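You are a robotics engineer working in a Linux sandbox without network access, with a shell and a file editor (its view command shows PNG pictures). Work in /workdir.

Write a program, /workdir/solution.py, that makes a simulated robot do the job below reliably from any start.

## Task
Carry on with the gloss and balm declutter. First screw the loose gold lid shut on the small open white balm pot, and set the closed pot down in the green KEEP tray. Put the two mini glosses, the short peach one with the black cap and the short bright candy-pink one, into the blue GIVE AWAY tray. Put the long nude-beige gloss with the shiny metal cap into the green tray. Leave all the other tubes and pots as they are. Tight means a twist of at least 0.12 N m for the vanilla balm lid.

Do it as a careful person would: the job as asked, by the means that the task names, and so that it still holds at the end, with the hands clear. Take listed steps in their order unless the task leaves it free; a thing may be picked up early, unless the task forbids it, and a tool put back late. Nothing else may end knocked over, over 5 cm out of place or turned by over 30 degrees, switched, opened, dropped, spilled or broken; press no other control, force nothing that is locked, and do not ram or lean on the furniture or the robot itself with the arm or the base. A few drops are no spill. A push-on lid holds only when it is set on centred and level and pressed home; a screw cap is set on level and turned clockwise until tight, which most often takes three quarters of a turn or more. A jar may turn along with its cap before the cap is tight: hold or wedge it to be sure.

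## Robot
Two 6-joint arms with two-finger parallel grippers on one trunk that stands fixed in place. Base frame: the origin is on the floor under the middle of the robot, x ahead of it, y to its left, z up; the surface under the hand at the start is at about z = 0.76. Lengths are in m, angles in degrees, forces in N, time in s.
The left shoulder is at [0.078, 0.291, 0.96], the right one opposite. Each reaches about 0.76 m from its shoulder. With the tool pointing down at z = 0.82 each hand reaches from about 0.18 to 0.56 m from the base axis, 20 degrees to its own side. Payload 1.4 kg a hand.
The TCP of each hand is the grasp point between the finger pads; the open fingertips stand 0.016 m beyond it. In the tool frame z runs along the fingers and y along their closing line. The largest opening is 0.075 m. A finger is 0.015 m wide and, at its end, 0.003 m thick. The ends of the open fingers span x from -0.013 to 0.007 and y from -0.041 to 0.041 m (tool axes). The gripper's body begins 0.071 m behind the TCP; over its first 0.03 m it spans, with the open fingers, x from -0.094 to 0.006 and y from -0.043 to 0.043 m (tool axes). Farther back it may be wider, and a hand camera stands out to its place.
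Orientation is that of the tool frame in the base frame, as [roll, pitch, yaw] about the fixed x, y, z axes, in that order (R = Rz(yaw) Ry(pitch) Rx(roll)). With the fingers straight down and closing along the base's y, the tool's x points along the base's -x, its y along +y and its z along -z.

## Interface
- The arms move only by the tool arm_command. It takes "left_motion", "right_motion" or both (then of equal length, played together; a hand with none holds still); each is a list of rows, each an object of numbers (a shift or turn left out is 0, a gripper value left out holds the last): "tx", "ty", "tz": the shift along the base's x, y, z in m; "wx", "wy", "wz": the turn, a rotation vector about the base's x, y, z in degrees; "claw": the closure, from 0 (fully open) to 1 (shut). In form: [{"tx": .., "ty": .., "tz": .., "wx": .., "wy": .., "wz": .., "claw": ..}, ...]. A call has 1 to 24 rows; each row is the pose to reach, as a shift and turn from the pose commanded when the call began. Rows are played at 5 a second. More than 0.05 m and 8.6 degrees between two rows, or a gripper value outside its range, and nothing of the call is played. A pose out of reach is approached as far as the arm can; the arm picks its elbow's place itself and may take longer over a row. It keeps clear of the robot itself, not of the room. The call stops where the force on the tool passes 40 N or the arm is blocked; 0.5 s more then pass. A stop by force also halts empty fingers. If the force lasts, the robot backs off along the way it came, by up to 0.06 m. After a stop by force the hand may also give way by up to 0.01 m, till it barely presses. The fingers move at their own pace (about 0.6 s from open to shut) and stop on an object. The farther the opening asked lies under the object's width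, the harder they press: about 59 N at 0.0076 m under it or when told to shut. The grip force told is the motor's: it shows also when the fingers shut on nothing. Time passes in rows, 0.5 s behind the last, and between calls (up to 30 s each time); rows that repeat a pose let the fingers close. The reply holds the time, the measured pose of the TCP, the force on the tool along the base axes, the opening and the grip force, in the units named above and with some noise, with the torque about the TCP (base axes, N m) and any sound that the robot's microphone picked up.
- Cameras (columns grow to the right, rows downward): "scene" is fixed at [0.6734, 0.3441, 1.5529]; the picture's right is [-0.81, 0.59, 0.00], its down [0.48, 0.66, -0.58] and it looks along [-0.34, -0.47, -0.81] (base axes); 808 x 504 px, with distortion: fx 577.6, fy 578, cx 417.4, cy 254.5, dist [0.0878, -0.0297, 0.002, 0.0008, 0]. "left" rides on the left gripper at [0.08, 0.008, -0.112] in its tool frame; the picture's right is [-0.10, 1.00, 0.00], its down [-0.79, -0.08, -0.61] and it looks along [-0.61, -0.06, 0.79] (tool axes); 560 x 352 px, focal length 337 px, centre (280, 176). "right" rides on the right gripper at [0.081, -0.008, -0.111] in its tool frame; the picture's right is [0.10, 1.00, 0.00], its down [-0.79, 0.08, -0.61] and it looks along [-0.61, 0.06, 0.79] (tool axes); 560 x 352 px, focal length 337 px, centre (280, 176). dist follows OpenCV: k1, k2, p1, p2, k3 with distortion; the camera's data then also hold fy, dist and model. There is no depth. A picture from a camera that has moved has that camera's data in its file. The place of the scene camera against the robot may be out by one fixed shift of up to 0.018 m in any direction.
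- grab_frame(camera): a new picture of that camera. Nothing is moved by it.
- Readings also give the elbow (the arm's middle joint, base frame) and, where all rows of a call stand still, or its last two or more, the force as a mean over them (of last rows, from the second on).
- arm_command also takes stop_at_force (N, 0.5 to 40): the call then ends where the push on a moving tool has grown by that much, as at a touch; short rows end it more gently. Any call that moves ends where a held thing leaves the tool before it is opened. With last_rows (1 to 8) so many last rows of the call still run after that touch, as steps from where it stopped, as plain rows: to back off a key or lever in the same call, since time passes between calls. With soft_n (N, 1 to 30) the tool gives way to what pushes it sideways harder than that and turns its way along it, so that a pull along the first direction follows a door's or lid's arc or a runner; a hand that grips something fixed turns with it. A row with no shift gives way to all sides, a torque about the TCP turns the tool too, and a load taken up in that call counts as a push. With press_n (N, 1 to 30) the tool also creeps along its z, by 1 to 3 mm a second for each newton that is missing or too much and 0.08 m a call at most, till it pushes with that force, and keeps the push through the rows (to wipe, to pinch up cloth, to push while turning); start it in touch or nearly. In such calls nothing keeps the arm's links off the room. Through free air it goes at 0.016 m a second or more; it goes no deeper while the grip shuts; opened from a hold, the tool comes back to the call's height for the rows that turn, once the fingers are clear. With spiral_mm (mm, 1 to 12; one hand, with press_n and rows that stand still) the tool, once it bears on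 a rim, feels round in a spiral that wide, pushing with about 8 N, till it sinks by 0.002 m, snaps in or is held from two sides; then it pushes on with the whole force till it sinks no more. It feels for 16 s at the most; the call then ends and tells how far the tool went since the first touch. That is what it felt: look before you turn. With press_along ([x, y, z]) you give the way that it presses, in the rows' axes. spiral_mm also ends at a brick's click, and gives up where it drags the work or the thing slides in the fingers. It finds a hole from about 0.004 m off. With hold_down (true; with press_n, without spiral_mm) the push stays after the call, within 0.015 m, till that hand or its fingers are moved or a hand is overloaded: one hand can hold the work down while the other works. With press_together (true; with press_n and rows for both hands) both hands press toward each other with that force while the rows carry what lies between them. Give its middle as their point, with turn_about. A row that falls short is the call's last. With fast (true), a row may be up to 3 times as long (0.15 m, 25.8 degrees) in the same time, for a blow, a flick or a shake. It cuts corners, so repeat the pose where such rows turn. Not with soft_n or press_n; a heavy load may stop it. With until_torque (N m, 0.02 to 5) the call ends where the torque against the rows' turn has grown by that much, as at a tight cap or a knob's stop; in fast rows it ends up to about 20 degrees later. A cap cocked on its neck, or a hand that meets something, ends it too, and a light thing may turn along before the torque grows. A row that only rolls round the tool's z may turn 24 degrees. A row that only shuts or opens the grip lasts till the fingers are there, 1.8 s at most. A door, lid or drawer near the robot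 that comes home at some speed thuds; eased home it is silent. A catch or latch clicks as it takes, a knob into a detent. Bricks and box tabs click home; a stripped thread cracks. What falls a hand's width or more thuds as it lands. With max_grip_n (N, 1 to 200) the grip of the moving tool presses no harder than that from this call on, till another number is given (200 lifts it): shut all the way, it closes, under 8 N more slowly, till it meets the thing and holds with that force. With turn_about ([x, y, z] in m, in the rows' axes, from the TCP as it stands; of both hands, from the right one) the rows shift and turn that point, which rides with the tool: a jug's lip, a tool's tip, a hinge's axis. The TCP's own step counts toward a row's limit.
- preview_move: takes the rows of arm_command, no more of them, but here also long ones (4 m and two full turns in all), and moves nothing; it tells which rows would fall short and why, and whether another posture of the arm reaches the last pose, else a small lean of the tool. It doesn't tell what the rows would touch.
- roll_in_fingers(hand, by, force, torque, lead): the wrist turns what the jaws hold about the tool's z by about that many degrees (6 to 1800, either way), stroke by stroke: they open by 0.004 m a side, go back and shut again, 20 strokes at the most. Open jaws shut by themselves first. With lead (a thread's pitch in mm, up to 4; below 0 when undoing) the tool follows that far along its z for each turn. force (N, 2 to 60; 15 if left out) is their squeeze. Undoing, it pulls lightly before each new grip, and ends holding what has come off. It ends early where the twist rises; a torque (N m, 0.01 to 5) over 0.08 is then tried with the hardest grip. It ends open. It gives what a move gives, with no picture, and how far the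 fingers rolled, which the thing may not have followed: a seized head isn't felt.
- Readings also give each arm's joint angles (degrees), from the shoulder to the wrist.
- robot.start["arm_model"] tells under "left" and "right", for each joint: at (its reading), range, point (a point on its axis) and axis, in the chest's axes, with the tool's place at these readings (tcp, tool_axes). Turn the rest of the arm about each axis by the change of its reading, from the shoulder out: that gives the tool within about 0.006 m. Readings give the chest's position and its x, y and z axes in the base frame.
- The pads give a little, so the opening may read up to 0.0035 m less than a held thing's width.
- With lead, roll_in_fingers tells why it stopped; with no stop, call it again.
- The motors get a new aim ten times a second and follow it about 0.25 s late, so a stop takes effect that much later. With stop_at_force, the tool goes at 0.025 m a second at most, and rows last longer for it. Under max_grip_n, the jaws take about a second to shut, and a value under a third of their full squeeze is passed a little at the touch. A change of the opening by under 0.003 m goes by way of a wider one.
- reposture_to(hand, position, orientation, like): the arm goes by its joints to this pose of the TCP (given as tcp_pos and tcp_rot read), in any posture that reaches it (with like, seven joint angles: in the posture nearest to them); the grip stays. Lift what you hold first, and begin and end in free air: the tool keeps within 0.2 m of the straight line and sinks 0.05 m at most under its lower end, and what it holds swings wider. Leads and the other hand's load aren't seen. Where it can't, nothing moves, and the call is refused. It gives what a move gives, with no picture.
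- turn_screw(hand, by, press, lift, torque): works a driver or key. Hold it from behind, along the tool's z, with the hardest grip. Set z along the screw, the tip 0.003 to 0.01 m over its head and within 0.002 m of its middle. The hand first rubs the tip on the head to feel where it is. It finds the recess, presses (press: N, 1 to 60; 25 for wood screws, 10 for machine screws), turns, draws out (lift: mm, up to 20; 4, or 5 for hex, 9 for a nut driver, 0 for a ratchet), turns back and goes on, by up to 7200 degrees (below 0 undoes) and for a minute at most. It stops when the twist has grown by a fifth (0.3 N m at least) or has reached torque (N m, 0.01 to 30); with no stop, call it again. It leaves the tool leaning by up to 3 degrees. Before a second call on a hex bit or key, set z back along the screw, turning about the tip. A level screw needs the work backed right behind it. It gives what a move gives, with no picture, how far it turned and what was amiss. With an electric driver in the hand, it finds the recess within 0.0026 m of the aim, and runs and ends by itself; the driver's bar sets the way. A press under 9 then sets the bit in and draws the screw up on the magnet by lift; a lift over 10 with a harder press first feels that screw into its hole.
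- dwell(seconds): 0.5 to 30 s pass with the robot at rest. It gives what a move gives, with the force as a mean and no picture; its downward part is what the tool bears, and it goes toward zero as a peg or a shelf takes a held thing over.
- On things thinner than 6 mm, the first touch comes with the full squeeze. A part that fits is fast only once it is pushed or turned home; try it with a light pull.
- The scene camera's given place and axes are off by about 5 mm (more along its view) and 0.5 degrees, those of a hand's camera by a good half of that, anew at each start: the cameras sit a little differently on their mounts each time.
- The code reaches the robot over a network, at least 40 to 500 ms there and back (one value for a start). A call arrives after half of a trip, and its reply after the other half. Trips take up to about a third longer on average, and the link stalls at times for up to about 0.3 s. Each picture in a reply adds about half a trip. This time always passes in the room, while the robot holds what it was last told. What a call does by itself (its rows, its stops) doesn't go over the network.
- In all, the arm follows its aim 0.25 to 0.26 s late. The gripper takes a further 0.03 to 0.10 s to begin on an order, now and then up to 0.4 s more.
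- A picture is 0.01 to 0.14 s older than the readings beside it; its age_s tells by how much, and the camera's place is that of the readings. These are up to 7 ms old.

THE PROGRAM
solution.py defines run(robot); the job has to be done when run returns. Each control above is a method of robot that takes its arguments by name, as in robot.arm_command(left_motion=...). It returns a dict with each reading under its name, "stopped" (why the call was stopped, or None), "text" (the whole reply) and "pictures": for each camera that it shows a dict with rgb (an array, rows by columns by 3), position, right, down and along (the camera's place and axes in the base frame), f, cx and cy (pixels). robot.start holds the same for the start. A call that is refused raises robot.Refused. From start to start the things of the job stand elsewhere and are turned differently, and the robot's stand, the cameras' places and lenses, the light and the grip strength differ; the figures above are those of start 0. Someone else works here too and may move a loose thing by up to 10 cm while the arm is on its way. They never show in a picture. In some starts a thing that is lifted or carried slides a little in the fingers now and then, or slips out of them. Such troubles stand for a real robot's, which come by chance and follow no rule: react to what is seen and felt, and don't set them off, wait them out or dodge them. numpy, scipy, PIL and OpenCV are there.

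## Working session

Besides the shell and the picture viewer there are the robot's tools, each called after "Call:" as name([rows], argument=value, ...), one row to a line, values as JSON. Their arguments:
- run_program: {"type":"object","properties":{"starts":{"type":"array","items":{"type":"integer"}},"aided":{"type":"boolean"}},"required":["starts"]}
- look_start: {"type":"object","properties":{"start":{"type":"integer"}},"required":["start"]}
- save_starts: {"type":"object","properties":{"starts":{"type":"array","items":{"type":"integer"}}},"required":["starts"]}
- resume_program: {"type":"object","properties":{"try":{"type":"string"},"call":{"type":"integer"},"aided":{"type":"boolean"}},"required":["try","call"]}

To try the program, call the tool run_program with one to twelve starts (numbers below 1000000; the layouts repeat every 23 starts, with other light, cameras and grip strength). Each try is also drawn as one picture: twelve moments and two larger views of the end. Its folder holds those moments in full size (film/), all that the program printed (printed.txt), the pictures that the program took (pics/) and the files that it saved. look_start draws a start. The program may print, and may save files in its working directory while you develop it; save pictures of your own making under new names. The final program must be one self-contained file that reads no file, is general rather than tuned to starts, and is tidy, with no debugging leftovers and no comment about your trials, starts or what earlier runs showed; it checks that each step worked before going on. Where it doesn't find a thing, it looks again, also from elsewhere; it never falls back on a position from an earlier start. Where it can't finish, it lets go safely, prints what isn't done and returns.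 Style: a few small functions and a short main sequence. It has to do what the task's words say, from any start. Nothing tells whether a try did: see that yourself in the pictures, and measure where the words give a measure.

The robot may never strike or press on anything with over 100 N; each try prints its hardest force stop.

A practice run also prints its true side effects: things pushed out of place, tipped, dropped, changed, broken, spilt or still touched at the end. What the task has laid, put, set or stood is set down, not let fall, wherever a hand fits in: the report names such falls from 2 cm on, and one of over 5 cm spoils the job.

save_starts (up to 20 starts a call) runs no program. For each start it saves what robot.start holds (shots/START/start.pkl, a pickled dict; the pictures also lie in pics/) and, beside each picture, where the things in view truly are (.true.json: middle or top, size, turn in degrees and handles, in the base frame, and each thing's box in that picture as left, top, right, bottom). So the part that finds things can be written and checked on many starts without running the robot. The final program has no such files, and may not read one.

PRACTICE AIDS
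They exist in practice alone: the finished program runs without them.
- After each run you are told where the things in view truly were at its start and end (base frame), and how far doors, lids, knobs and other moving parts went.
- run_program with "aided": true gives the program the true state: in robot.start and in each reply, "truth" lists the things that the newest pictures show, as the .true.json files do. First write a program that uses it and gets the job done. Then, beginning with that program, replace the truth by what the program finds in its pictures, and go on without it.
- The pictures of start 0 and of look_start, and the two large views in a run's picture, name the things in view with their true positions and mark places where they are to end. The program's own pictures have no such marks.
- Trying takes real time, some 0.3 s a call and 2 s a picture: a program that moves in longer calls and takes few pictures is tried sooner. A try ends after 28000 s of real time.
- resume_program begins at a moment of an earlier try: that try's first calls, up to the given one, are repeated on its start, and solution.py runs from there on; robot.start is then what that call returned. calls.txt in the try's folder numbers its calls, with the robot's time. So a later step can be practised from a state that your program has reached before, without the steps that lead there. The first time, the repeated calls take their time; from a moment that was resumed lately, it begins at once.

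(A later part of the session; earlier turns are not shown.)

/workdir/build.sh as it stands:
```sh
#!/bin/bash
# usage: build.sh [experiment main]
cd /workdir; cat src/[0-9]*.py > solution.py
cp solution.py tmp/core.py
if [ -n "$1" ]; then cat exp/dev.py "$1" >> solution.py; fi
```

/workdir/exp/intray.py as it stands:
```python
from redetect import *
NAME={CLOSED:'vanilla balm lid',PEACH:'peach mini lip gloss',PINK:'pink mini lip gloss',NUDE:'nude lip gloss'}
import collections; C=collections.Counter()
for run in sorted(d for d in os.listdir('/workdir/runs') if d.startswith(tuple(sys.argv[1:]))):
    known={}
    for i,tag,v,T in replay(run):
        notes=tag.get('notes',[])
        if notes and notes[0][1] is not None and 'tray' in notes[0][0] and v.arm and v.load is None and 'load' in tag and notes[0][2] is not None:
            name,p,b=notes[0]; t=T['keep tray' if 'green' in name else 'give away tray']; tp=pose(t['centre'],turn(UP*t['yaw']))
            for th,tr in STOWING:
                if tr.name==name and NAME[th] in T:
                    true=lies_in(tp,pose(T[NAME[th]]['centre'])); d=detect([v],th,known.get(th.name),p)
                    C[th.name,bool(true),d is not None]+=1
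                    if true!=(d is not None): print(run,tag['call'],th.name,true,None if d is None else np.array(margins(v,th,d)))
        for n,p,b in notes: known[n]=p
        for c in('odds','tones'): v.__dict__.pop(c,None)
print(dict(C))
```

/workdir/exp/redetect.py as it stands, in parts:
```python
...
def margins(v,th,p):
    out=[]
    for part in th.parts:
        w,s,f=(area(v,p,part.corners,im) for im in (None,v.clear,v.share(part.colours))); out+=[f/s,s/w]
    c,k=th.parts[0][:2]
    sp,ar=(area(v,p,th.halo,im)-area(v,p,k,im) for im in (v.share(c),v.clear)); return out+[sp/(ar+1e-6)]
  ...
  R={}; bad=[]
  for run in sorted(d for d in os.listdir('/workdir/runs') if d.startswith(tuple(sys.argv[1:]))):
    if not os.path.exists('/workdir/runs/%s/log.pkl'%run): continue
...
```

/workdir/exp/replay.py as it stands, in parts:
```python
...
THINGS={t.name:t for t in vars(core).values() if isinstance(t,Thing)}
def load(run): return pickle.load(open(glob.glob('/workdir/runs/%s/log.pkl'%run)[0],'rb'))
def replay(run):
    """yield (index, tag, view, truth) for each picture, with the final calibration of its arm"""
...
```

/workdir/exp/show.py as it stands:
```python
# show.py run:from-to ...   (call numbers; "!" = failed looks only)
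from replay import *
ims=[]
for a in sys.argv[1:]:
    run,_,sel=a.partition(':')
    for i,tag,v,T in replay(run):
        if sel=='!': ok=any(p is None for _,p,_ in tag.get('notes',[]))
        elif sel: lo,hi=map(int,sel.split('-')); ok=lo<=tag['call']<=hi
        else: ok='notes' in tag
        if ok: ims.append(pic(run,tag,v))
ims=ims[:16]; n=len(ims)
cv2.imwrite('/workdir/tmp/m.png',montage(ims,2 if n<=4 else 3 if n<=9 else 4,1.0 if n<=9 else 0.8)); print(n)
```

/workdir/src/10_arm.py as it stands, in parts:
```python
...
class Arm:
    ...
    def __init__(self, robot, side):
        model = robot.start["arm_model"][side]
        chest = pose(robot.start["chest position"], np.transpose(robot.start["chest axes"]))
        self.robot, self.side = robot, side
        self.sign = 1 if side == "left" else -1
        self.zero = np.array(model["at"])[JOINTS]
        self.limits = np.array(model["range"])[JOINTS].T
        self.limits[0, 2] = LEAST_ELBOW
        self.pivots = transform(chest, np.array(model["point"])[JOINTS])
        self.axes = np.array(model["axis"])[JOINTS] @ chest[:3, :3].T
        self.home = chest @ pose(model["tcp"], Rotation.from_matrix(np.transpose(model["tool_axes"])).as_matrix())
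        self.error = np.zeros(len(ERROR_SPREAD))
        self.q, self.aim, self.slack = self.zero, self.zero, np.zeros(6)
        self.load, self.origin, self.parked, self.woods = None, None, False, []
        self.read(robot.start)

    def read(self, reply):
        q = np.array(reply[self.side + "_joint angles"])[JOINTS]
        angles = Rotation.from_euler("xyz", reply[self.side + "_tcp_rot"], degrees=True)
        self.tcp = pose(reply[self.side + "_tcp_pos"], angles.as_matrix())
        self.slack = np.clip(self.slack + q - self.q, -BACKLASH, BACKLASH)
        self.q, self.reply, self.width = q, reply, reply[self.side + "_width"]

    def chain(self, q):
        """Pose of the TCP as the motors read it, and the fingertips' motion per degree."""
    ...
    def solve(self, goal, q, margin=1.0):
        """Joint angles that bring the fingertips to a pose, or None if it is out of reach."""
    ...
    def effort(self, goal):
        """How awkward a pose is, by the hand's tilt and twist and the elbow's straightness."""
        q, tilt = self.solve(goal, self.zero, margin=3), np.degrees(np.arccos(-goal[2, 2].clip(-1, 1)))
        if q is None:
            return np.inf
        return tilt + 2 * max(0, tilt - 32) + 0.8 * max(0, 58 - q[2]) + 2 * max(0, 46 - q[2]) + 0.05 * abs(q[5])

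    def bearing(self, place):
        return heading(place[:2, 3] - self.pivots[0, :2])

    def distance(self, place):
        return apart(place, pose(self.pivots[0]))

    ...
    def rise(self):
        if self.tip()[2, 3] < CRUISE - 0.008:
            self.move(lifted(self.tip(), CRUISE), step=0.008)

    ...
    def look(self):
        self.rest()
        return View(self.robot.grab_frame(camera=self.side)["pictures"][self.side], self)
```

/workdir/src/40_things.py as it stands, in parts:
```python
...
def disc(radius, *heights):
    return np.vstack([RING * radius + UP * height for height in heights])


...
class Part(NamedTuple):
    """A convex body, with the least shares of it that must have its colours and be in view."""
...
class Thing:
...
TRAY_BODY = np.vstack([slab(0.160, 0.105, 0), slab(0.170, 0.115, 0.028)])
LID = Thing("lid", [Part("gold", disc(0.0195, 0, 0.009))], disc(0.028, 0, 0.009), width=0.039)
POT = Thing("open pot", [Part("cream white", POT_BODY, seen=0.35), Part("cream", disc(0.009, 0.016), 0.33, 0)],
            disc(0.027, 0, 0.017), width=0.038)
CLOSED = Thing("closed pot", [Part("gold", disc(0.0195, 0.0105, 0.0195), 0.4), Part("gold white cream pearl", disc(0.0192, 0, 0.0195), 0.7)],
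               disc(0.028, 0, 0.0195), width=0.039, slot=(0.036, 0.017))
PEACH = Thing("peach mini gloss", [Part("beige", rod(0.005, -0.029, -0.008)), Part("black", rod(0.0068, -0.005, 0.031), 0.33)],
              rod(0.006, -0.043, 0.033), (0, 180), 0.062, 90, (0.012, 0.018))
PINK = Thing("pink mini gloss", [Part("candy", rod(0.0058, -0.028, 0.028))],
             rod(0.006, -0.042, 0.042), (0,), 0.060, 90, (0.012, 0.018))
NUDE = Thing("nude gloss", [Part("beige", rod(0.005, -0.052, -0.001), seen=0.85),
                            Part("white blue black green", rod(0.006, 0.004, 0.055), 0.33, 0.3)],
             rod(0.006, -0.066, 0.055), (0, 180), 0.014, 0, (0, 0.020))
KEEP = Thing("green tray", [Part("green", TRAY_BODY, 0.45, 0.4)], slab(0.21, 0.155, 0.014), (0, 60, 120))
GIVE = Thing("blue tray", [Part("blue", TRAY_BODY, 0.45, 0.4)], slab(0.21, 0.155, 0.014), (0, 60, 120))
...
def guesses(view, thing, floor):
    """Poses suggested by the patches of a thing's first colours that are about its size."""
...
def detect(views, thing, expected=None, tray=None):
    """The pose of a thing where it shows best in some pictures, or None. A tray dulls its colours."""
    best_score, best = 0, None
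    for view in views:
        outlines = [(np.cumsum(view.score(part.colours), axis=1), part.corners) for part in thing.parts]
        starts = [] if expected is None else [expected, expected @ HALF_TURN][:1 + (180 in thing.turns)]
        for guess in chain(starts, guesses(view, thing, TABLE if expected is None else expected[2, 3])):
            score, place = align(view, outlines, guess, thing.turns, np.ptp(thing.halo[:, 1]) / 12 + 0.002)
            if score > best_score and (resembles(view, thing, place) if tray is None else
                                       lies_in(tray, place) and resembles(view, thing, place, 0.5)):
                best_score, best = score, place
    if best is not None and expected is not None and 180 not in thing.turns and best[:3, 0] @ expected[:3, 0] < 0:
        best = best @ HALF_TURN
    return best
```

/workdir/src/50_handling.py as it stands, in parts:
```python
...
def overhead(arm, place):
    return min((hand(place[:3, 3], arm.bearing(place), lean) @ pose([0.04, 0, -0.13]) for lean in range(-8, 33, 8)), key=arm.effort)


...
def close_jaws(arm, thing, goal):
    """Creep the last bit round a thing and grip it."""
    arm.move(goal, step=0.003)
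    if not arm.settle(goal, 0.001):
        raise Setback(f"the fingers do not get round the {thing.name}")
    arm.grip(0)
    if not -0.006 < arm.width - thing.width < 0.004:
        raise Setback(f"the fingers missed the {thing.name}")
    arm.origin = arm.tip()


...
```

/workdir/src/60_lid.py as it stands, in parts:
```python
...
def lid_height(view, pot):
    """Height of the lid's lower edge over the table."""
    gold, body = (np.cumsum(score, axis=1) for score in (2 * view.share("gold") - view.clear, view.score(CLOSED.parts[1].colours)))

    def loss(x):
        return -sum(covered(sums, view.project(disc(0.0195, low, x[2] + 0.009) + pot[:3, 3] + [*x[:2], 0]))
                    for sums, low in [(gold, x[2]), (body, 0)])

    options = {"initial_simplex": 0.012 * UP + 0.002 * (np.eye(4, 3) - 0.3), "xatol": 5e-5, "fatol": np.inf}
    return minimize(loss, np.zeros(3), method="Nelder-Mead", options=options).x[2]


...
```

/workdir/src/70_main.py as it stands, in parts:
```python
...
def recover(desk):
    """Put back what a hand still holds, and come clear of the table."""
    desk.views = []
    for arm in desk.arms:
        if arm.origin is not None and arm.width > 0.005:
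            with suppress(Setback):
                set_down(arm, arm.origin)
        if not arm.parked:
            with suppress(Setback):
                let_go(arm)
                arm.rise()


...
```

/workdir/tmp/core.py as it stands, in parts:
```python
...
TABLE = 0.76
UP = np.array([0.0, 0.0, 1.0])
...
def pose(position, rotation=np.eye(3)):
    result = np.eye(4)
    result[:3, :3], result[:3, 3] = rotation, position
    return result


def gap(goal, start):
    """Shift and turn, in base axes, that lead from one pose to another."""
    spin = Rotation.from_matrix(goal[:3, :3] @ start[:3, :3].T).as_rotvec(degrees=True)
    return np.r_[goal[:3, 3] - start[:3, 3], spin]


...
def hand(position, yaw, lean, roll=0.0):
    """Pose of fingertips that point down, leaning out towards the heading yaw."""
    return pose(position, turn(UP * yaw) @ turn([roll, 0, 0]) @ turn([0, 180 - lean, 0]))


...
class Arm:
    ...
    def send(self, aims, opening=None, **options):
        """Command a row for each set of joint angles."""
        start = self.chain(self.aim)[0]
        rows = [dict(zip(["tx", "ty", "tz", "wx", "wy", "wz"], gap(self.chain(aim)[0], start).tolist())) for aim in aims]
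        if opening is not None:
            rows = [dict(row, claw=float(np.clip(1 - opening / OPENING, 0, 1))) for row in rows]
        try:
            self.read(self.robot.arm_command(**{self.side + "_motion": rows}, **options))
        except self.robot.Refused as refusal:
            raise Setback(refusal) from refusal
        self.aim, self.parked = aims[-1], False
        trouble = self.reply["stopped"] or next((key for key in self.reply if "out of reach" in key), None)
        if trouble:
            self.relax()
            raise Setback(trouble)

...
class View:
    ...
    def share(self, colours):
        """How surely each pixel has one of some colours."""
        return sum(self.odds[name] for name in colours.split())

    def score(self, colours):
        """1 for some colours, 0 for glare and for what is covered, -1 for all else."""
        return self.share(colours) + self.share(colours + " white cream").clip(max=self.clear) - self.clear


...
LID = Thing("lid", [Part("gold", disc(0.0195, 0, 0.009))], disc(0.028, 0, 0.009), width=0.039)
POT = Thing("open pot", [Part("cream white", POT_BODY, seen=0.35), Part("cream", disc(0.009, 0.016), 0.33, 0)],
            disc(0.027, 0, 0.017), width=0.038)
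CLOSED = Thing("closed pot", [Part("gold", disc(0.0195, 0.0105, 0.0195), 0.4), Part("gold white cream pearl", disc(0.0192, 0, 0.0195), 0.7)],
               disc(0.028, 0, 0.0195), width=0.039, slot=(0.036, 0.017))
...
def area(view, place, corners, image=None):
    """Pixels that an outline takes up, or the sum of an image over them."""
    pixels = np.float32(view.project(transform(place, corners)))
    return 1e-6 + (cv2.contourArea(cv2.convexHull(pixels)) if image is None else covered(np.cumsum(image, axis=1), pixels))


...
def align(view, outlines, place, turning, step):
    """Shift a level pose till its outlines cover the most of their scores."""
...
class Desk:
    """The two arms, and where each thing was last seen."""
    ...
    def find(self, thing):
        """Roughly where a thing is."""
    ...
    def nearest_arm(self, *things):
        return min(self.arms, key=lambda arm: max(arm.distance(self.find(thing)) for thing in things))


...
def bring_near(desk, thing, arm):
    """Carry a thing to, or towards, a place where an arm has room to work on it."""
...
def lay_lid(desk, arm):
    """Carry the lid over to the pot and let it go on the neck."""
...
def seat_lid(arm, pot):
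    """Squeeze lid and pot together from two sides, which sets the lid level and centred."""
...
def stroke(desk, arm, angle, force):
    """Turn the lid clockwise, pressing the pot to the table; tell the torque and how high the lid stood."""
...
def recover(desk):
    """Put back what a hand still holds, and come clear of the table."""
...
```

Call:
run_program(starts=[1,5,6,7,18,21], aided=true)

```text
start 1: the program ran to its end; ended at 706 s after 378 calls; force stops 0; side effects: none; picture: runs/028_start1/film.png
truly, at the start (base frame, m): vanilla balm pot middle [0.512, 0.024, 0.768], turned 26.0 degrees; keep tray top [0.367, -0.081, 0.764], turned 145.0 degrees; peach mini lip gloss middle [0.59, 0.113, 0.767], turned -39.0 degrees; give away tray middle [0.368, 0.193, 0.774], turned 72.0 degrees; pink mini lip gloss middle [0.601, 0.103, 0.766], turned -39.0 degrees; nude lip gloss middle [0.529, -0.215, 0.767], turned -174.0 degrees; keep tray middle [0.367, -0.081, 0.774], turned 145.0 degrees; vanilla balm lid middle [0.52, -0.09, 0.764], turned -90.0 degrees; nude lip gloss wand middle [0.531, -0.234, 0.767], turned -174.0 degrees; clear lip gloss middle [0.604, -0.202, 0.767], turned 176.0 degrees; slim cherry lipstick middle [0.62, -0.096, 0.766], turned -22.0 degrees; clear lip gloss wand middle [0.603, -0.221, 0.767], turned 176.0 degrees; coral lip gloss wand middle [0.619, -0.214, 0.767], turned -4.0 degrees; peach mini lip gloss wand middle [0.6, 0.125, 0.767], turned -39.0 degrees; coral lip gloss middle [0.617, -0.232, 0.767], turned -4.0 degrees; pink mini lip gloss wand middle [0.609, 0.113, 0.766], turned -39.0 degrees
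truly, at the end (base frame, m): vanilla balm pot middle [0.369, -0.026, 0.772], turned -42.0 degrees; keep tray top [0.41, -0.03, 0.764], turned 144.0 degrees; peach mini lip gloss middle [0.346, 0.2, 0.771], turned -20.0 degrees; give away tray middle [0.368, 0.193, 0.774], turned 72.0 degrees; pink mini lip gloss middle [0.375, 0.168, 0.77], turned -16.0 degrees; nude lip gloss middle [0.405, -0.003, 0.771], turned -126.0 degrees; keep tray middle [0.41, -0.03, 0.774], turned 144.0 degrees; peach mini lip gloss wand middle [0.351, 0.215, 0.771], turned -20.0 degrees; pink mini lip gloss wand middle [0.379, 0.18, 0.77], turned -16.0 degrees; glass of water middle [0.5, -0.6, 0.806], turned -90.0 degrees; swatch tile middle [0.58, 0.405, 0.763], turned -87.0 degrees; makeup brush middle [0.56, -0.49, 0.776], turned -10.0 degrees; vanilla balm lid middle [0.369, -0.026, 0.779], turned -60.0 degrees; clear lip gloss wand middle [0.603, -0.221, 0.767], turned 176.0 degrees
[63 open r 24] [91 lid r 0] r18 z15.5 F21 T0.03 h12.0| r106 z14.4 F22 T0.09 h11.3| r194 z15.4 F23 T0.03 h10.8| r282 z14.5 F23 T0.14 h10.2| r5 z15.6 F34 T0.18 h9.7| r18 z14.9 F35 T0.18 h9.4| [211 closed r 0] [253 peach l 28] [289 pink l 32] [333 nude r 0] r18

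start 5: the program ran to its end; ended at 755 s after 363 calls; force stops 0; side effects: none; picture: runs/028_start5/film.png
truly, at the start (base frame, m): vanilla balm pot middle [0.486, 0.009, 0.768], turned -150.0 degrees; keep tray top [0.382, -0.317, 0.764], turned -72.0 degrees; peach mini lip gloss middle [0.59, 0.113, 0.767], turned -39.0 degrees; give away tray middle [0.477, 0.153, 0.774], turned -109.0 degrees; pink mini lip gloss middle [0.601, 0.103, 0.766], turned -39.0 degrees; nude lip gloss middle [0.529, -0.215, 0.767], turned -174.0 degrees; keep tray middle [0.382, -0.317, 0.774], turned -72.0 degrees; vanilla balm lid middle [0.52, -0.09, 0.764], turned -90.0 degrees; nude lip gloss wand middle [0.531, -0.234, 0.767], turned -174.0 degrees; swatch tile middle [0.58, 0.405, 0.763], turned -87.0 degrees; clear lip gloss middle [0.604, -0.202, 0.767], turned 176.0 degrees; clear lip gloss wand middle [0.603, -0.221, 0.767], turned 176.0 degrees; coral lip gloss wand middle [0.619, -0.214, 0.767], turned -4.0 degrees; slim cherry lipstick middle [0.62, -0.096, 0.766], turned -22.0 degrees; coral lip gloss middle [0.617, -0.232, 0.767], turned -4.0 degrees; slim cherry lipstick cap middle [0.638, -0.051, 0.766], turned -22.0 degrees
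truly, at the end (base frame, m): vanilla balm pot middle [0.351, -0.289, 0.772], turned 99.0 degrees; keep tray top [0.382, -0.317, 0.764], turned -72.0 degrees; peach mini lip gloss middle [0.458, 0.157, 0.771], turned -21.0 degrees; give away tray middle [0.477, 0.153, 0.774], turned -109.0 degrees; pink mini lip gloss middle [0.484, 0.127, 0.77], turned -19.0 degrees; nude lip gloss middle [0.407, -0.326, 0.771], turned 18.0 degrees; keep tray middle [0.382, -0.317, 0.774], turned -72.0 degrees; vanilla balm lid middle [0.351, -0.289, 0.779], turned 81.0 degrees; nude lip gloss wand middle [0.401, -0.308, 0.771], turned 18.0 degrees; glass of water middle [0.5, -0.6, 0.806], turned -90.0 degrees; peach mini lip gloss wand middle [0.464, 0.172, 0.771], turned -21.0 degrees; swatch tile middle [0.58, 0.405, 0.763], turned -87.0 degrees; makeup brush middle [0.56, -0.49, 0.776], turned -10.0 degrees; pink mini lip gloss wand middle [0.488, 0.138, 0.77], turned -19.0 degrees; clear lip gloss wand middle [0.603, -0.221, 0.767], turned 176.0 degrees; coral lip gloss middle [0.617, -0.232, 0.767], turned -4.0 degrees
[64 open r 16] [95 lid r 0] r18 z15.9 F21 T0.07 h12.1| r104 z16.1 F22 T0.12 h11.4| r192 z15.4 F21 T0.14 h11.1| r279 z16.5 F20 T0.19 h10.1| r1 z15.2 F33 T0.20 h9.5| r15 z15.6 F33 T0.23 h9.5| [207 closed r 0] [247 peach l 28] [282 pink l 28] [317 nude r 0] r18

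start 6: the program ran to its end; ended at 831 s after 473 calls; force stops 0; side effects: none; picture: runs/028_start6/film.png
truly, at the start (base frame, m): vanilla balm pot middle [0.522, 0.19, 0.768], turned 137.0 degrees; keep tray top [0.386, -0.098, 0.764], turned -35.0 degrees; peach mini lip gloss middle [0.59, 0.213, 0.767], turned -39.0 degrees; give away tray middle [0.381, 0.347, 0.774], turned 1.0 degrees; pink mini lip gloss middle [0.601, 0.203, 0.766], turned -39.0 degrees; nude lip gloss middle [0.529, -0.115, 0.767], turned -174.0 degrees; keep tray middle [0.386, -0.098, 0.774], turned -35.0 degrees; vanilla balm lid middle [0.52, 0.01, 0.764], turned -90.0 degrees; peach mini lip gloss wand middle [0.6, 0.225, 0.767], turned -39.0 degrees; nude lip gloss wand middle [0.531, -0.134, 0.767], turned -174.0 degrees; pink mini lip gloss wand middle [0.609, 0.213, 0.766], turned -39.0 degrees; dusty rose lip gloss middle [0.619, 0.203, 0.767], turned -40.0 degrees; plum lip gloss middle [0.627, 0.189, 0.767], turned -40.0 degrees; pearl lip oil middle [0.636, 0.158, 0.769], turned -40.0 degrees; dusty rose lip gloss wand middle [0.63, 0.216, 0.767], turned -40.0 degrees; slim lilac lip gloss middle [0.641, 0.186, 0.765], turned -41.0 degrees
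truly, at the end (base frame, m): vanilla balm pot middle [0.348, -0.087, 0.772], turned -53.0 degrees; keep tray top [0.387, -0.097, 0.764], turned -35.0 degrees; peach mini lip gloss middle [0.384, 0.327, 0.771], turned 90.0 degrees; give away tray middle [0.381, 0.347, 0.774], turned 1.0 degrees; pink mini lip gloss middle [0.404, 0.367, 0.77], turned 92.0 degrees; nude lip gloss middle [0.383, -0.069, 0.771], turned -125.0 degrees; keep tray middle [0.387, -0.097, 0.774], turned -35.0 degrees; peach mini lip gloss wand middle [0.368, 0.327, 0.771], turned 90.0 degrees; pink mini lip gloss wand middle [0.391, 0.367, 0.77], turned 92.0 degrees; glass of water middle [0.5, -0.5, 0.806], turned -90.0 degrees; vanilla balm lid middle [0.348, -0.087, 0.779], turned 82.0 degrees; makeup brush middle [0.56, -0.39, 0.776], turned -10.0 degrees; nude lip gloss wand middle [0.398, -0.08, 0.771], turned -125.0 degrees; swatch tile middle [0.58, 0.505, 0.763], turned -87.0 degrees
Trying again: the green tray is not to be seen
[65 open l 8] [89 lid l 24] r225 z14.9 F21 T0.06 h11.4| r312 z15.2 F23 T0.05 h10.8| r40 z16.1 F22 T-0.03 h10.2| r128 z16.2 F22 T0.10 h9.5| r212 z15.9 F35 T0.18 h9.2| r225 z15.7 F34 T0.17 h8.8| [214 closed l 0] [234 !] [309 closed l 0] [351 peach l 28] [387 pink l 32] [429 nude r 0] r225

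start 7: the program ran to its end; ended at 844 s after 429 calls; force stops 0; side effects: none; picture: runs/028_start7/film.png
truly, at the start (base frame, m): vanilla balm pot middle [0.501, 0.144, 0.768], turned 24.0 degrees; keep tray top [0.406, -0.208, 0.764], turned 166.0 degrees; peach mini lip gloss middle [0.59, 0.163, 0.767], turned -39.0 degrees; give away tray middle [0.364, 0.279, 0.774], turned -100.0 degrees; pink mini lip gloss middle [0.601, 0.153, 0.766], turned -39.0 degrees; nude lip gloss middle [0.529, -0.165, 0.767], turned -174.0 degrees; keep tray middle [0.406, -0.208, 0.774], turned 166.0 degrees; vanilla balm lid middle [0.52, -0.04, 0.764], turned -90.0 degrees; nude lip gloss wand middle [0.531, -0.184, 0.767], turned -174.0 degrees; clear lip gloss middle [0.604, -0.152, 0.767], turned 176.0 degrees; clear lip gloss wand middle [0.603, -0.171, 0.767], turned 176.0 degrees; coral lip gloss middle [0.617, -0.182, 0.767], turned -4.0 degrees; coral lip gloss wand middle [0.619, -0.164, 0.767], turned -4.0 degrees; swatch tile middle [0.58, 0.455, 0.763], turned -87.0 degrees; slim cherry lipstick middle [0.62, -0.046, 0.766], turned -22.0 degrees; slim cherry lipstick cap middle [0.638, -0.001, 0.766], turned -22.0 degrees
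truly, at the end (base frame, m): vanilla balm pot middle [0.29, -0.221, 0.772], turned -112.0 degrees; keep tray top [0.331, -0.211, 0.764], turned 168.0 degrees; peach mini lip gloss middle [0.369, 0.252, 0.771], turned -12.0 degrees; give away tray middle [0.364, 0.279, 0.774], turned -100.0 degrees; pink mini lip gloss middle [0.344, 0.286, 0.77], turned -8.0 degrees; nude lip gloss middle [0.351, -0.197, 0.771], turned 78.0 degrees; keep tray middle [0.331, -0.211, 0.774], turned 168.0 degrees; pink mini lip gloss wand middle [0.346, 0.298, 0.77], turned -8.0 degrees; vanilla balm lid middle [0.29, -0.221, 0.779], turned -177.0 degrees; peach mini lip gloss wand middle [0.373, 0.268, 0.771], turned -12.0 degrees; nude lip gloss wand middle [0.332, -0.192, 0.771], turned 78.0 degrees; glass of water middle [0.5, -0.55, 0.806], turned -90.0 degrees; makeup brush middle [0.56, -0.44, 0.776], turned -10.0 degrees; swatch tile middle [0.58, 0.455, 0.763], turned -87.0 degrees
Trying again: the green tray is not to be seen
[64 open l 4] [92 lid r 16] r66 z16.2 F20 T0.06 h12.1| r152 z16.1 F21 T0.10 h11.4| r240 z14.7 F22 T0.13 h10.6| r327 z14.4 F23 T0.24 h10.1| r49 z15.1 F32 T0.22 h9.5| r66 z16.3 F34 T0.26 h9.2| [219 !] [283 closed r 0] [317 peach l 28] [350 pink l 32] [383 nude r 0] r65

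start 18: the program ran to its end; ended at 704 s after 385 calls; force stops 0; side effects: none; picture: runs/028_start18/film.png
truly, at the start (base frame, m): vanilla balm pot middle [0.526, 0.171, 0.768], turned -41.0 degrees; keep tray top [0.318, -0.018, 0.764], turned -171.0 degrees; peach mini lip gloss middle [0.59, 0.163, 0.767], turned -39.0 degrees; give away tray middle [0.402, 0.21, 0.774], turned 110.0 degrees; pink mini lip gloss middle [0.601, 0.153, 0.766], turned -39.0 degrees; nude lip gloss middle [0.529, -0.165, 0.767], turned -174.0 degrees; keep tray middle [0.318, -0.018, 0.774], turned -171.0 degrees; vanilla balm lid middle [0.52, -0.04, 0.764], turned -90.0 degrees; nude lip gloss wand middle [0.531, -0.184, 0.767], turned -174.0 degrees; peach mini lip gloss wand middle [0.6, 0.175, 0.767], turned -39.0 degrees; pink mini lip gloss wand middle [0.609, 0.163, 0.766], turned -39.0 degrees; dusty rose lip gloss middle [0.619, 0.153, 0.767], turned -40.0 degrees; clear lip gloss middle [0.604, -0.152, 0.767], turned 176.0 degrees; plum lip gloss middle [0.627, 0.139, 0.767], turned -40.0 degrees; slim cherry lipstick middle [0.62, -0.046, 0.766], turned -22.0 degrees; clear lip gloss wand middle [0.603, -0.171, 0.767], turned 176.0 degrees
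truly, at the end (base frame, m): vanilla balm pot middle [0.309, 0.004, 0.772], turned -136.0 degrees; keep tray top [0.343, 0.027, 0.764], turned -172.0 degrees; peach mini lip gloss middle [0.385, 0.201, 0.771], turned 19.0 degrees; give away tray middle [0.402, 0.21, 0.774], turned 110.0 degrees; pink mini lip gloss middle [0.428, 0.197, 0.77], turned 22.0 degrees; nude lip gloss middle [0.317, 0.041, 0.771], turned -82.0 degrees; keep tray middle [0.343, 0.027, 0.774], turned -172.0 degrees; peach mini lip gloss wand middle [0.38, 0.216, 0.771], turned 19.0 degrees; pink mini lip gloss wand middle [0.424, 0.208, 0.77], turned 22.0 degrees; glass of water middle [0.5, -0.55, 0.806], turned -90.0 degrees; swatch tile middle [0.58, 0.455, 0.763], turned -87.0 degrees; makeup brush middle [0.56, -0.44, 0.776], turned -10.0 degrees; nude lip gloss wand middle [0.335, 0.044, 0.771], turned -82.0 degrees; vanilla balm lid middle [0.309, 0.004, 0.779], turned -145.0 degrees
Trying again: the closed pot is not to be seen
[66 open l 16] [91 lid r 20] r9 z15.9 F22 T0.02 h11.8| r96 z16.0 F21 T0.05 h11.1| r184 z15.5 F22 T0.04 h10.5| r272 z14.8 F21 T0.18 h10.0| r356 z15.0 F35 T0.16 h9.4| r9 z14.3 F35 T0.19 h9.6| [212 closed r 0] [253 peach l 20] [293 pink l 24] [329 nude r 0] [371 !] r9

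start 21: the program ran to its end; ended at 1763 s after 1077 calls; force stops 0; side effects: none; picture: runs/028_start21/film.png
truly, at the start (base frame, m): vanilla balm pot middle [0.554, 0.031, 0.768], turned 93.0 degrees; keep tray top [0.383, -0.099, 0.764], turned 64.0 degrees; peach mini lip gloss middle [0.59, 0.163, 0.767], turned -39.0 degrees; give away tray middle [0.385, 0.164, 0.774], turned -144.0 degrees; pink mini lip gloss middle [0.601, 0.153, 0.766], turned -39.0 degrees; nude lip gloss middle [0.529, -0.165, 0.767], turned -174.0 degrees; keep tray middle [0.383, -0.099, 0.774], turned 64.0 degrees; vanilla balm lid middle [0.52, -0.04, 0.764], turned -90.0 degrees; nude lip gloss wand middle [0.531, -0.184, 0.767], turned -174.0 degrees; clear lip gloss middle [0.604, -0.152, 0.767], turned 176.0 degrees; clear lip gloss wand middle [0.603, -0.171, 0.767], turned 176.0 degrees; coral lip gloss wand middle [0.619, -0.164, 0.767], turned -4.0 degrees; coral lip gloss middle [0.617, -0.182, 0.767], turned -4.0 degrees; peach mini lip gloss wand middle [0.6, 0.175, 0.767], turned -39.0 degrees; slim cherry lipstick middle [0.62, -0.046, 0.766], turned -22.0 degrees; dusty rose lip gloss middle [0.619, 0.153, 0.767], turned -40.0 degrees
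truly, at the end (base frame, m): vanilla balm pot middle [0.36, -0.272, 0.768], turned -11.0 degrees; keep tray top [0.383, -0.099, 0.764], turned 64.0 degrees; peach mini lip gloss middle [0.372, 0.136, 0.771], turned -55.0 degrees; give away tray middle [0.385, 0.164, 0.774], turned -144.0 degrees; pink mini lip gloss middle [0.373, 0.182, 0.77], turned -53.0 degrees; nude lip gloss middle [0.37, -0.076, 0.771], turned 154.0 degrees; keep tray middle [0.383, -0.099, 0.774], turned 64.0 degrees; vanilla balm lid middle [0.36, -0.272, 0.775], turned 155.0 degrees; pink mini lip gloss wand middle [0.383, 0.189, 0.77], turned -53.0 degrees; peach mini lip gloss wand middle [0.385, 0.145, 0.771], turned -55.0 degrees; nude lip gloss wand middle [0.362, -0.093, 0.771], turned 154.0 degrees; makeup brush middle [0.56, -0.44, 0.776], turned -10.0 degrees; swatch tile middle [0.58, 0.455, 0.763], turned -87.0 degrees
Trying again: the green tray is not to be seen
Trying again: the green tray is not to be seen
Trying again: the green tray is not to be seen
Trying again: the green tray is not to be seen
Trying again: the green tray is not to be seen
Trying again: the green tray is not to be seen
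Trying again: the green tray is not to be seen
Trying again: the green tray is not to be seen
Not done: the closed pot is not in the green tray.
[66 open r 28] [96 lid r 16] r194 z15.4 F22 T0.09 h12.0| r281 z14.8 F21 T0.05 h11.3| r9 z15.9 F21 T0.09 h10.7| r96 z15.1 F21 T0.14 h10.0| r177 z14.7 F32 T0.22 h9.5| r194 z15.9 F33 T0.29 h9.3| [214 closed r 0] [234 !] [307 closed r 0] [327 !] [400 closed r 0] [420 !] [490 closed r 0] [511 !] [583 closed r 0] [604 !] [677 closed r 0] [697 !] [768 closed r 0] [787 !] [858 closed r 0] [880 !] [956 peach l 28] [992 pink l 28] [1031 nude r 0] r194
```

```bash
cd /workdir/exp && python3 show.py 028_start6:! 028_start7:! 028_start18:365-371 028_start21:230-330 && python3 - <<'E'
from redetect import *
for run in('028_start6','028_start7','028_start18','028_start21'):
  for i,tag,v,T in replay(run):
    for n,p,b in tag.get('notes',[]):
        if p is None and tag['call']<400:
            th=THINGS[n]; o=[(np.cumsum(v.score(p.colours),axis=1),p.corners) for p in th.parts]
            sc,p=align(v,o,b,th.turns,0.01); print(run,tag['call'],n,int(sc),np.array(margins(v,th,p)),gap(p,b)*[1e3,1e3,1e3,1,1,1])
E
```

```text
16
028_start6 234 green tray 46096 [ 0.91  0.39 -0.  ] [ 5.66  2.37  0.    0.    0.   -0.4 ]
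028_start7 219 green tray 21750 [0.96 0.38 0.  ] [-76.39  -2.4    0.     0.     0.     2.3 ]
028_start18 371 closed pot 2389 [0.25 1.   0.9  1.   0.01] [-28.88 -12.22   0.     0.     0.     0.  ]
028_start21 234 green tray 37283 [0.95 0.27 0.  ] [-0.6  -0.26  0.    0.    0.   -0.02]
028_start21 327 green tray 36695 [0.95 0.27 0.01] [-2.13  0.81  0.    0.    0.    0.22]
```

View /workdir/tmp/m.png

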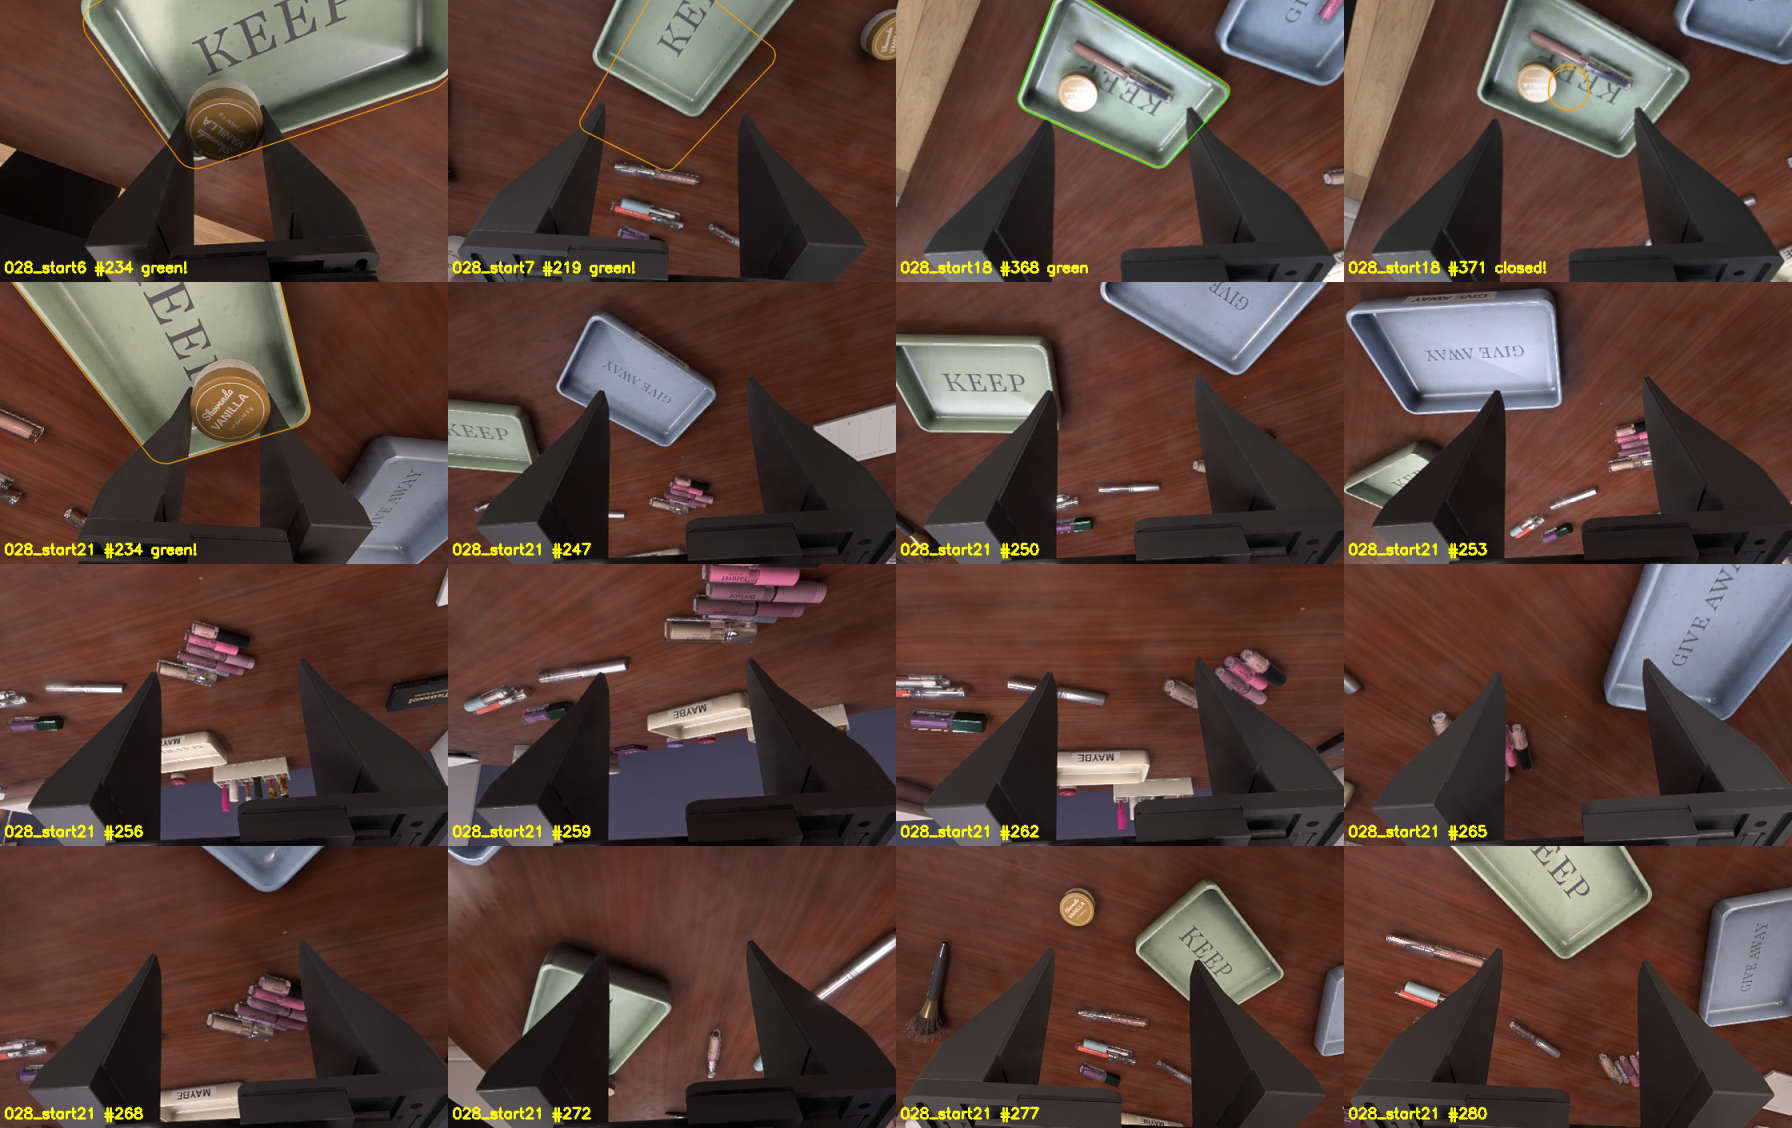

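```bash
cd /workdir/exp && cat > golds.py <<'E'
from redetect import *
R={}; W={}
for run in sorted(d for d in os.listdir('/workdir/runs') if d.startswith(tuple(sys.argv[1:]))):
    for i,tag,v,T in replay(run):
        for name,p,b in tag.get('notes',[])[:1]:
            if p is not None and b is not None and 'load' in tag and name in('lid','open pot','closed pot') and v.load is None:
                c=(LID if name!='closed pot' else CLOSED).parts[0].corners+(UP*0.008 if name=='open pot' else 0); s=area(v,p,c,v.clear)
                R.setdefault(name,[]).append([area(v,p,c,v.share(k))/s for k in('gold','gold white cream pearl')])
        for c in('odds','tones'): v.__dict__.pop(c,None)
    log=load(run); th=None
    for n,kw,r in log:
        if n=='mark:pick': th=kw['thing']
        for s in('left','right'):
            m=kw.get(s+'_motion') if n=='arm_command' else None
            if m and m[0].get('claw')==1 and th: W.setdefault(th,[]).append(1000*r[s+'_width']); th=None
for k,L in R.items(): print(k,len(L),'gold',np.percentile(np.array(L)[:,0],[0,3,10,50,90,100]),'all',np.percentile(np.array(L)[:,1],[0,10,50]))
for k,L in W.items(): print(k,THINGS[k].width,np.percentile(L,[0,50,100]))
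E
python3 golds.py 020 022 026 027 028
```

```text
open pot 41 gold [0.01 0.01 0.01 0.01 0.05 0.07] all [0.75 0.88 0.89]
lid 46 gold [0.7  0.74 0.78 0.82 0.86 0.87] all [0.84 0.87 0.94]
closed pot 96 gold [0.78 0.81 0.82 0.84 0.86 0.88] all [0.85 0.92 0.96]
open pot 0.038 [36.  36.3 36.7]
lid 0.039 [37.1 37.4 37.6]
peach mini gloss 0.062 [60.2 60.3 60.5]
pink mini gloss 0.06 [57.1 57.5 57.7]
nude gloss 0.014 [12.4 12.7 13. ]
closed pot 0.039 [37.1 37.4 37.8]
```

```bash
cd /workdir && python3 - <<'E'
p='src/40_things.py'; s=open(p).read()
s=s.replace('''LID = Thing("lid", [Part("gold", disc(0.0195, 0, 0.009))], disc(0.028, 0, 0.009), width=0.039)''',
'''SHINY = "gold white cream pearl"
LID = Thing("lid", [Part("gold", disc(0.0195, 0, 0.009), 0.2), Part(SHINY, disc(0.0195, 0, 0.009), 0.7)],
            disc(0.028, 0, 0.009), width=0.039)''')
s=s.replace('''[Part("gold", disc(0.0195, 0.0105, 0.0195), 0.4), Part("gold white cream pearl", disc(0.0192, 0, 0.0195), 0.7)]''','''[Part("gold", disc(0.0195, 0.0105, 0.0195), 0.2), Part(SHINY, disc(0.0192, 0, 0.0195), 0.7)]''')
s=s.replace("TRAY_BODY, 0.45, 0.4)","TRAY_BODY, 0.45, 0.15)")
s=s.replace('''        for guess in chain(starts, guesses(view, thing, TABLE if expected is None else expected[2, 3])):
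            score, place = align(view, outlines, guess, thing.turns, np.ptp(thing.halo[:, 1]) / 12 + 0.002)
''','''        for count, guess in enumerate(chain(starts, guesses(view, thing, TABLE if expected is None else expected[2, 3]))):
            score, place = align(view, outlines, guess, thing.turns, np.ptp(thing.halo[:, 1]) / 12 + 0.002)
            score *= 1.03 if count < len(starts) else 1
''')
open(p,'w').write(s)
p='src/60_lid.py'; s=open(p).read()
s=s.replace("view.score(CLOSED.parts[1].colours)","view.score(SHINY)")
open(p,'w').write(s)
p='src/50_handling.py'; s=open(p).read()
s=s.replace("-0.006 < arm.width - thing.width < 0.004","-0.0042 < arm.width - thing.width < 0.0015")
s=s.replace('''    return min((hand(place[:3, 3], arm.bearing(place), lean) @ pose([0.04, 0, -0.13]) for lean in range(-8, 33, 8)), key=arm.effort)''',
'''    return min((hand(place[:3, 3], arm.bearing(place) + arm.habit, lean) @ pose([0.04, 0, -0.13]) for lean in range(-8, 33, 8)),
               key=arm.effort)''')
open(p,'w').write(s)
p='src/10_arm.py'; s=open(p).read()
s=s.replace("0.05 * abs(q[5])","0.06 * abs(q[5] + self.habit)")
s=s.replace('''        self.load, self.origin, self.parked, self.woods = None, None, False, []
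''','''        self.load, self.origin, self.parked, self.woods = None, None, False, []
        self.habit = 0  # the yaw that the hand prefers, from the arm's own bearing
''')
open(p,'w').write(s)
p='src/70_main.py'; s=open(p).read()
s=s.replace('''    """Put back what a hand still holds, and come clear of the table."""
    desk.views = []
    for arm in desk.arms:
''','''    """Put back what a hand still holds, come clear of the table, and look from another side next."""
    desk.views = []
    for arm in desk.arms:
        arm.habit = {0: 35, 35: -35, -35: 0}[arm.habit]
''')
open(p,'w').write(s)
E
./build.sh; cd exp; python3 - <<'E'
from replay import *
R=replay('028_start1')
for side in('left','right'):
    arm=[x[2].arm for x in R if x[2].arm.side==side][0]; p=pose([0.45,0,TABLE])
    print(side,[round(arm.solve(hand(p[:3,3],arm.bearing(p)+y,12),arm.zero)[5]) for y in(-35,0,35)])
E
python3 redetect.py 026 027 028; python3 intray.py 028
```

```text
left [-35, -1, 32]
right [30, -4, -38]
026_start13 171 open pot FAIL [0.83 0.37 1.   0.   0.01]
027_start13 372 nude gloss FAIL [0.43 1.   0.98 1.   0.03]
027_start13 436 nude gloss FAIL [0.35 1.   0.99 1.   0.04]
027_start13 500 nude gloss FAIL [0.36 1.   0.99 1.   0.04]
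027_start13 565 nude gloss FAIL [0.29 1.   0.99 1.   0.04]
027_start13 631 nude gloss FAIL [0.34 1.   0.99 1.   0.04]
027_start13 697 nude gloss FAIL [0.33 1.   0.99 1.   0.04]
027_start13 760 nude gloss FAIL [0.38 1.   0.99 1.   0.04]
028_start6 184 closed pot FAIL [0.49 1.   0.59 1.   0.2 ]
028_start6 197 closed pot FAIL [0.51 1.   0.61 1.   0.19]
open pot          46 min [0.79 0.55 0.46 0.   0.  ] p5 [0.86 0.75 0.79 0.73 0.01] med [0.93 1.   0.93 1.   0.02] max spill 0.05
lid               31 min [0.7  1.   0.84 1.   0.  ] p5 [0.75 1.   0.87 1.   0.  ] med [0.82 1.   0.93 1.   0.01] max spill 0.04
blue tray         72 min [ 0.84  0.54 -0.01] p5 [ 0.87  0.59 -0.01] med [0.92 0.94 0.01] max spill 0.06
peach mini gloss  27 min [0.74 1.   0.57 1.   0.03] p5 [0.76 1.   0.6  1.   0.03] med [0.82 1.   0.73 1.   0.05] max spill 0.11
pink mini gloss   27 min [0.75 1.   0.02] p5 [0.75 1.   0.02] med [0.84 1.   0.04] max spill 0.05
green tray        92 min [ 0.56  0.27 -0.01] p5 [ 0.75  0.28 -0.  ] med [0.9  0.92 0.02] max spill 0.07
nude gloss        27 min [0.73 0.99 0.57 0.77 0.04] p5 [0.76 1.   0.58 0.83 0.05] med [0.82 1.   0.72 1.   0.13] max spill 0.22
closed pot        95 min [ 0.25  0.95  0.7   0.96 -0.  ] p5 [0.66 0.98 0.74 0.98 0.  ] med [0.81 1.   0.9  1.   0.01] max spill 0.05
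{('closed pot', False, False): 17, ('nude gloss', False, False): 25, ('closed pot', True, True): 26, ('peach mini gloss', False, False): 6, ('pink mini gloss', False, False): 18, ('peach mini gloss', True, True): 30, ('pink mini gloss', True, True): 18, ('nude gloss', True, True): 18}
```

```bash
cd /workdir && sed -i 's/Part(SHINY, disc(0.0195, 0, 0.009), 0.7)/Part(SHINY, disc(0.0195, 0, 0.009), 0.6)/; s/Part(SHINY, disc(0.0192, 0, 0.0195), 0.7)/Part(SHINY, disc(0.0192, 0, 0.0195))/' src/40_things.py && sed -i 's/abs(q\[5\] + self.habit)/abs(q[5] - self.sign * self.habit)/' src/10_arm.py && cat > exp/e5.py <<'E'
def rel(arm):
    arm.look(); T=ROBOT.truth; return (T['vanilla balm pot']['yaw']-T['vanilla balm lid']['yaw'])%360
@logged
def run(robot):
    desk=Desk(robot); desk.find(POT); arm=desk.nearest_arm(LID)
    while True:
        bring_near(desk,POT,arm)
        if arm.distance(desk.places[POT])<0.4: break
    lay_lid(desk,arm); out='%s %.2f laid r%d'%(arm.side,arm.distance(desk.places[CLOSED]),rel(arm))
    seat_lid(arm,desk.places[CLOSED]); out+=' seated r%d'%rel(arm)
    for ang,f in [(90,22)]*3+[(55,22),(30,10),(30,14),(30,18),(30,22),(30,25),(30,28),(30,31),(30,34),(30,37),(-30,37)]:
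        try:
            t,h=stroke(desk,arm,ang,f); r=[x for x in ROBOT.log if x[0]=='arm_command'][-3][2]
            out+=' | F%.0f T%.2f r%d'%(r[arm.side+'_force'][2],t,rel(arm))
        except Setback as e: out+=str(e)[:60]; recover(desk); break
    print(out); arm.rise()
E
./build.sh exp/e5.py; cd exp; cat > rough.py <<'E'
from redetect import *
NAME={LID:'vanilla balm lid',POT:'vanilla balm pot',PEACH:'peach mini lip gloss',PINK:'pink mini lip gloss',NUDE:'nude lip gloss',KEEP:'keep tray',GIVE:'give away tray'}
for run in sorted(d for d in os.listdir('/workdir/runs') if d.startswith(tuple(sys.argv[1:]))):
    R=replay(run)[:18]; views=[x[2] for x in R]; out=''
    for th in (LID,POT):
        p=detect(views,th); out+=' %s %s'%(th.name,None if p is None else int(min(1000*np.linalg.norm(p[:2,3]-x[3][NAME[th]]['centre'][:2]) for x in (R[8],R[17]) if NAME[th] in x[3])))
    print(run,out,end=';')
E
python3 rough.py 017 020 022 027 028
```

```text
017_start0  lid 6 open pot 5;017_start2  lid 15 open pot 15;017_start4  lid 10 open pot 19;020_start13  lid 17 open pot 9;020_start16  lid 2 open pot 3;020_start3  lid 6 open pot 7;022_start13  lid 17 open pot 17;022_start9  lid 3 open pot 2;027_start13  lid 17 open pot 9;027_start16  lid 3 open pot 4;028_start1  lid 7 open pot 7;028_start18  lid 22 open pot 23;028_start21  lid 9 open pot 7;028_start5  lid 13 open pot 13;028_start6  lid 11 open pot 11;028_start7  lid 6 open pot 10;
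```

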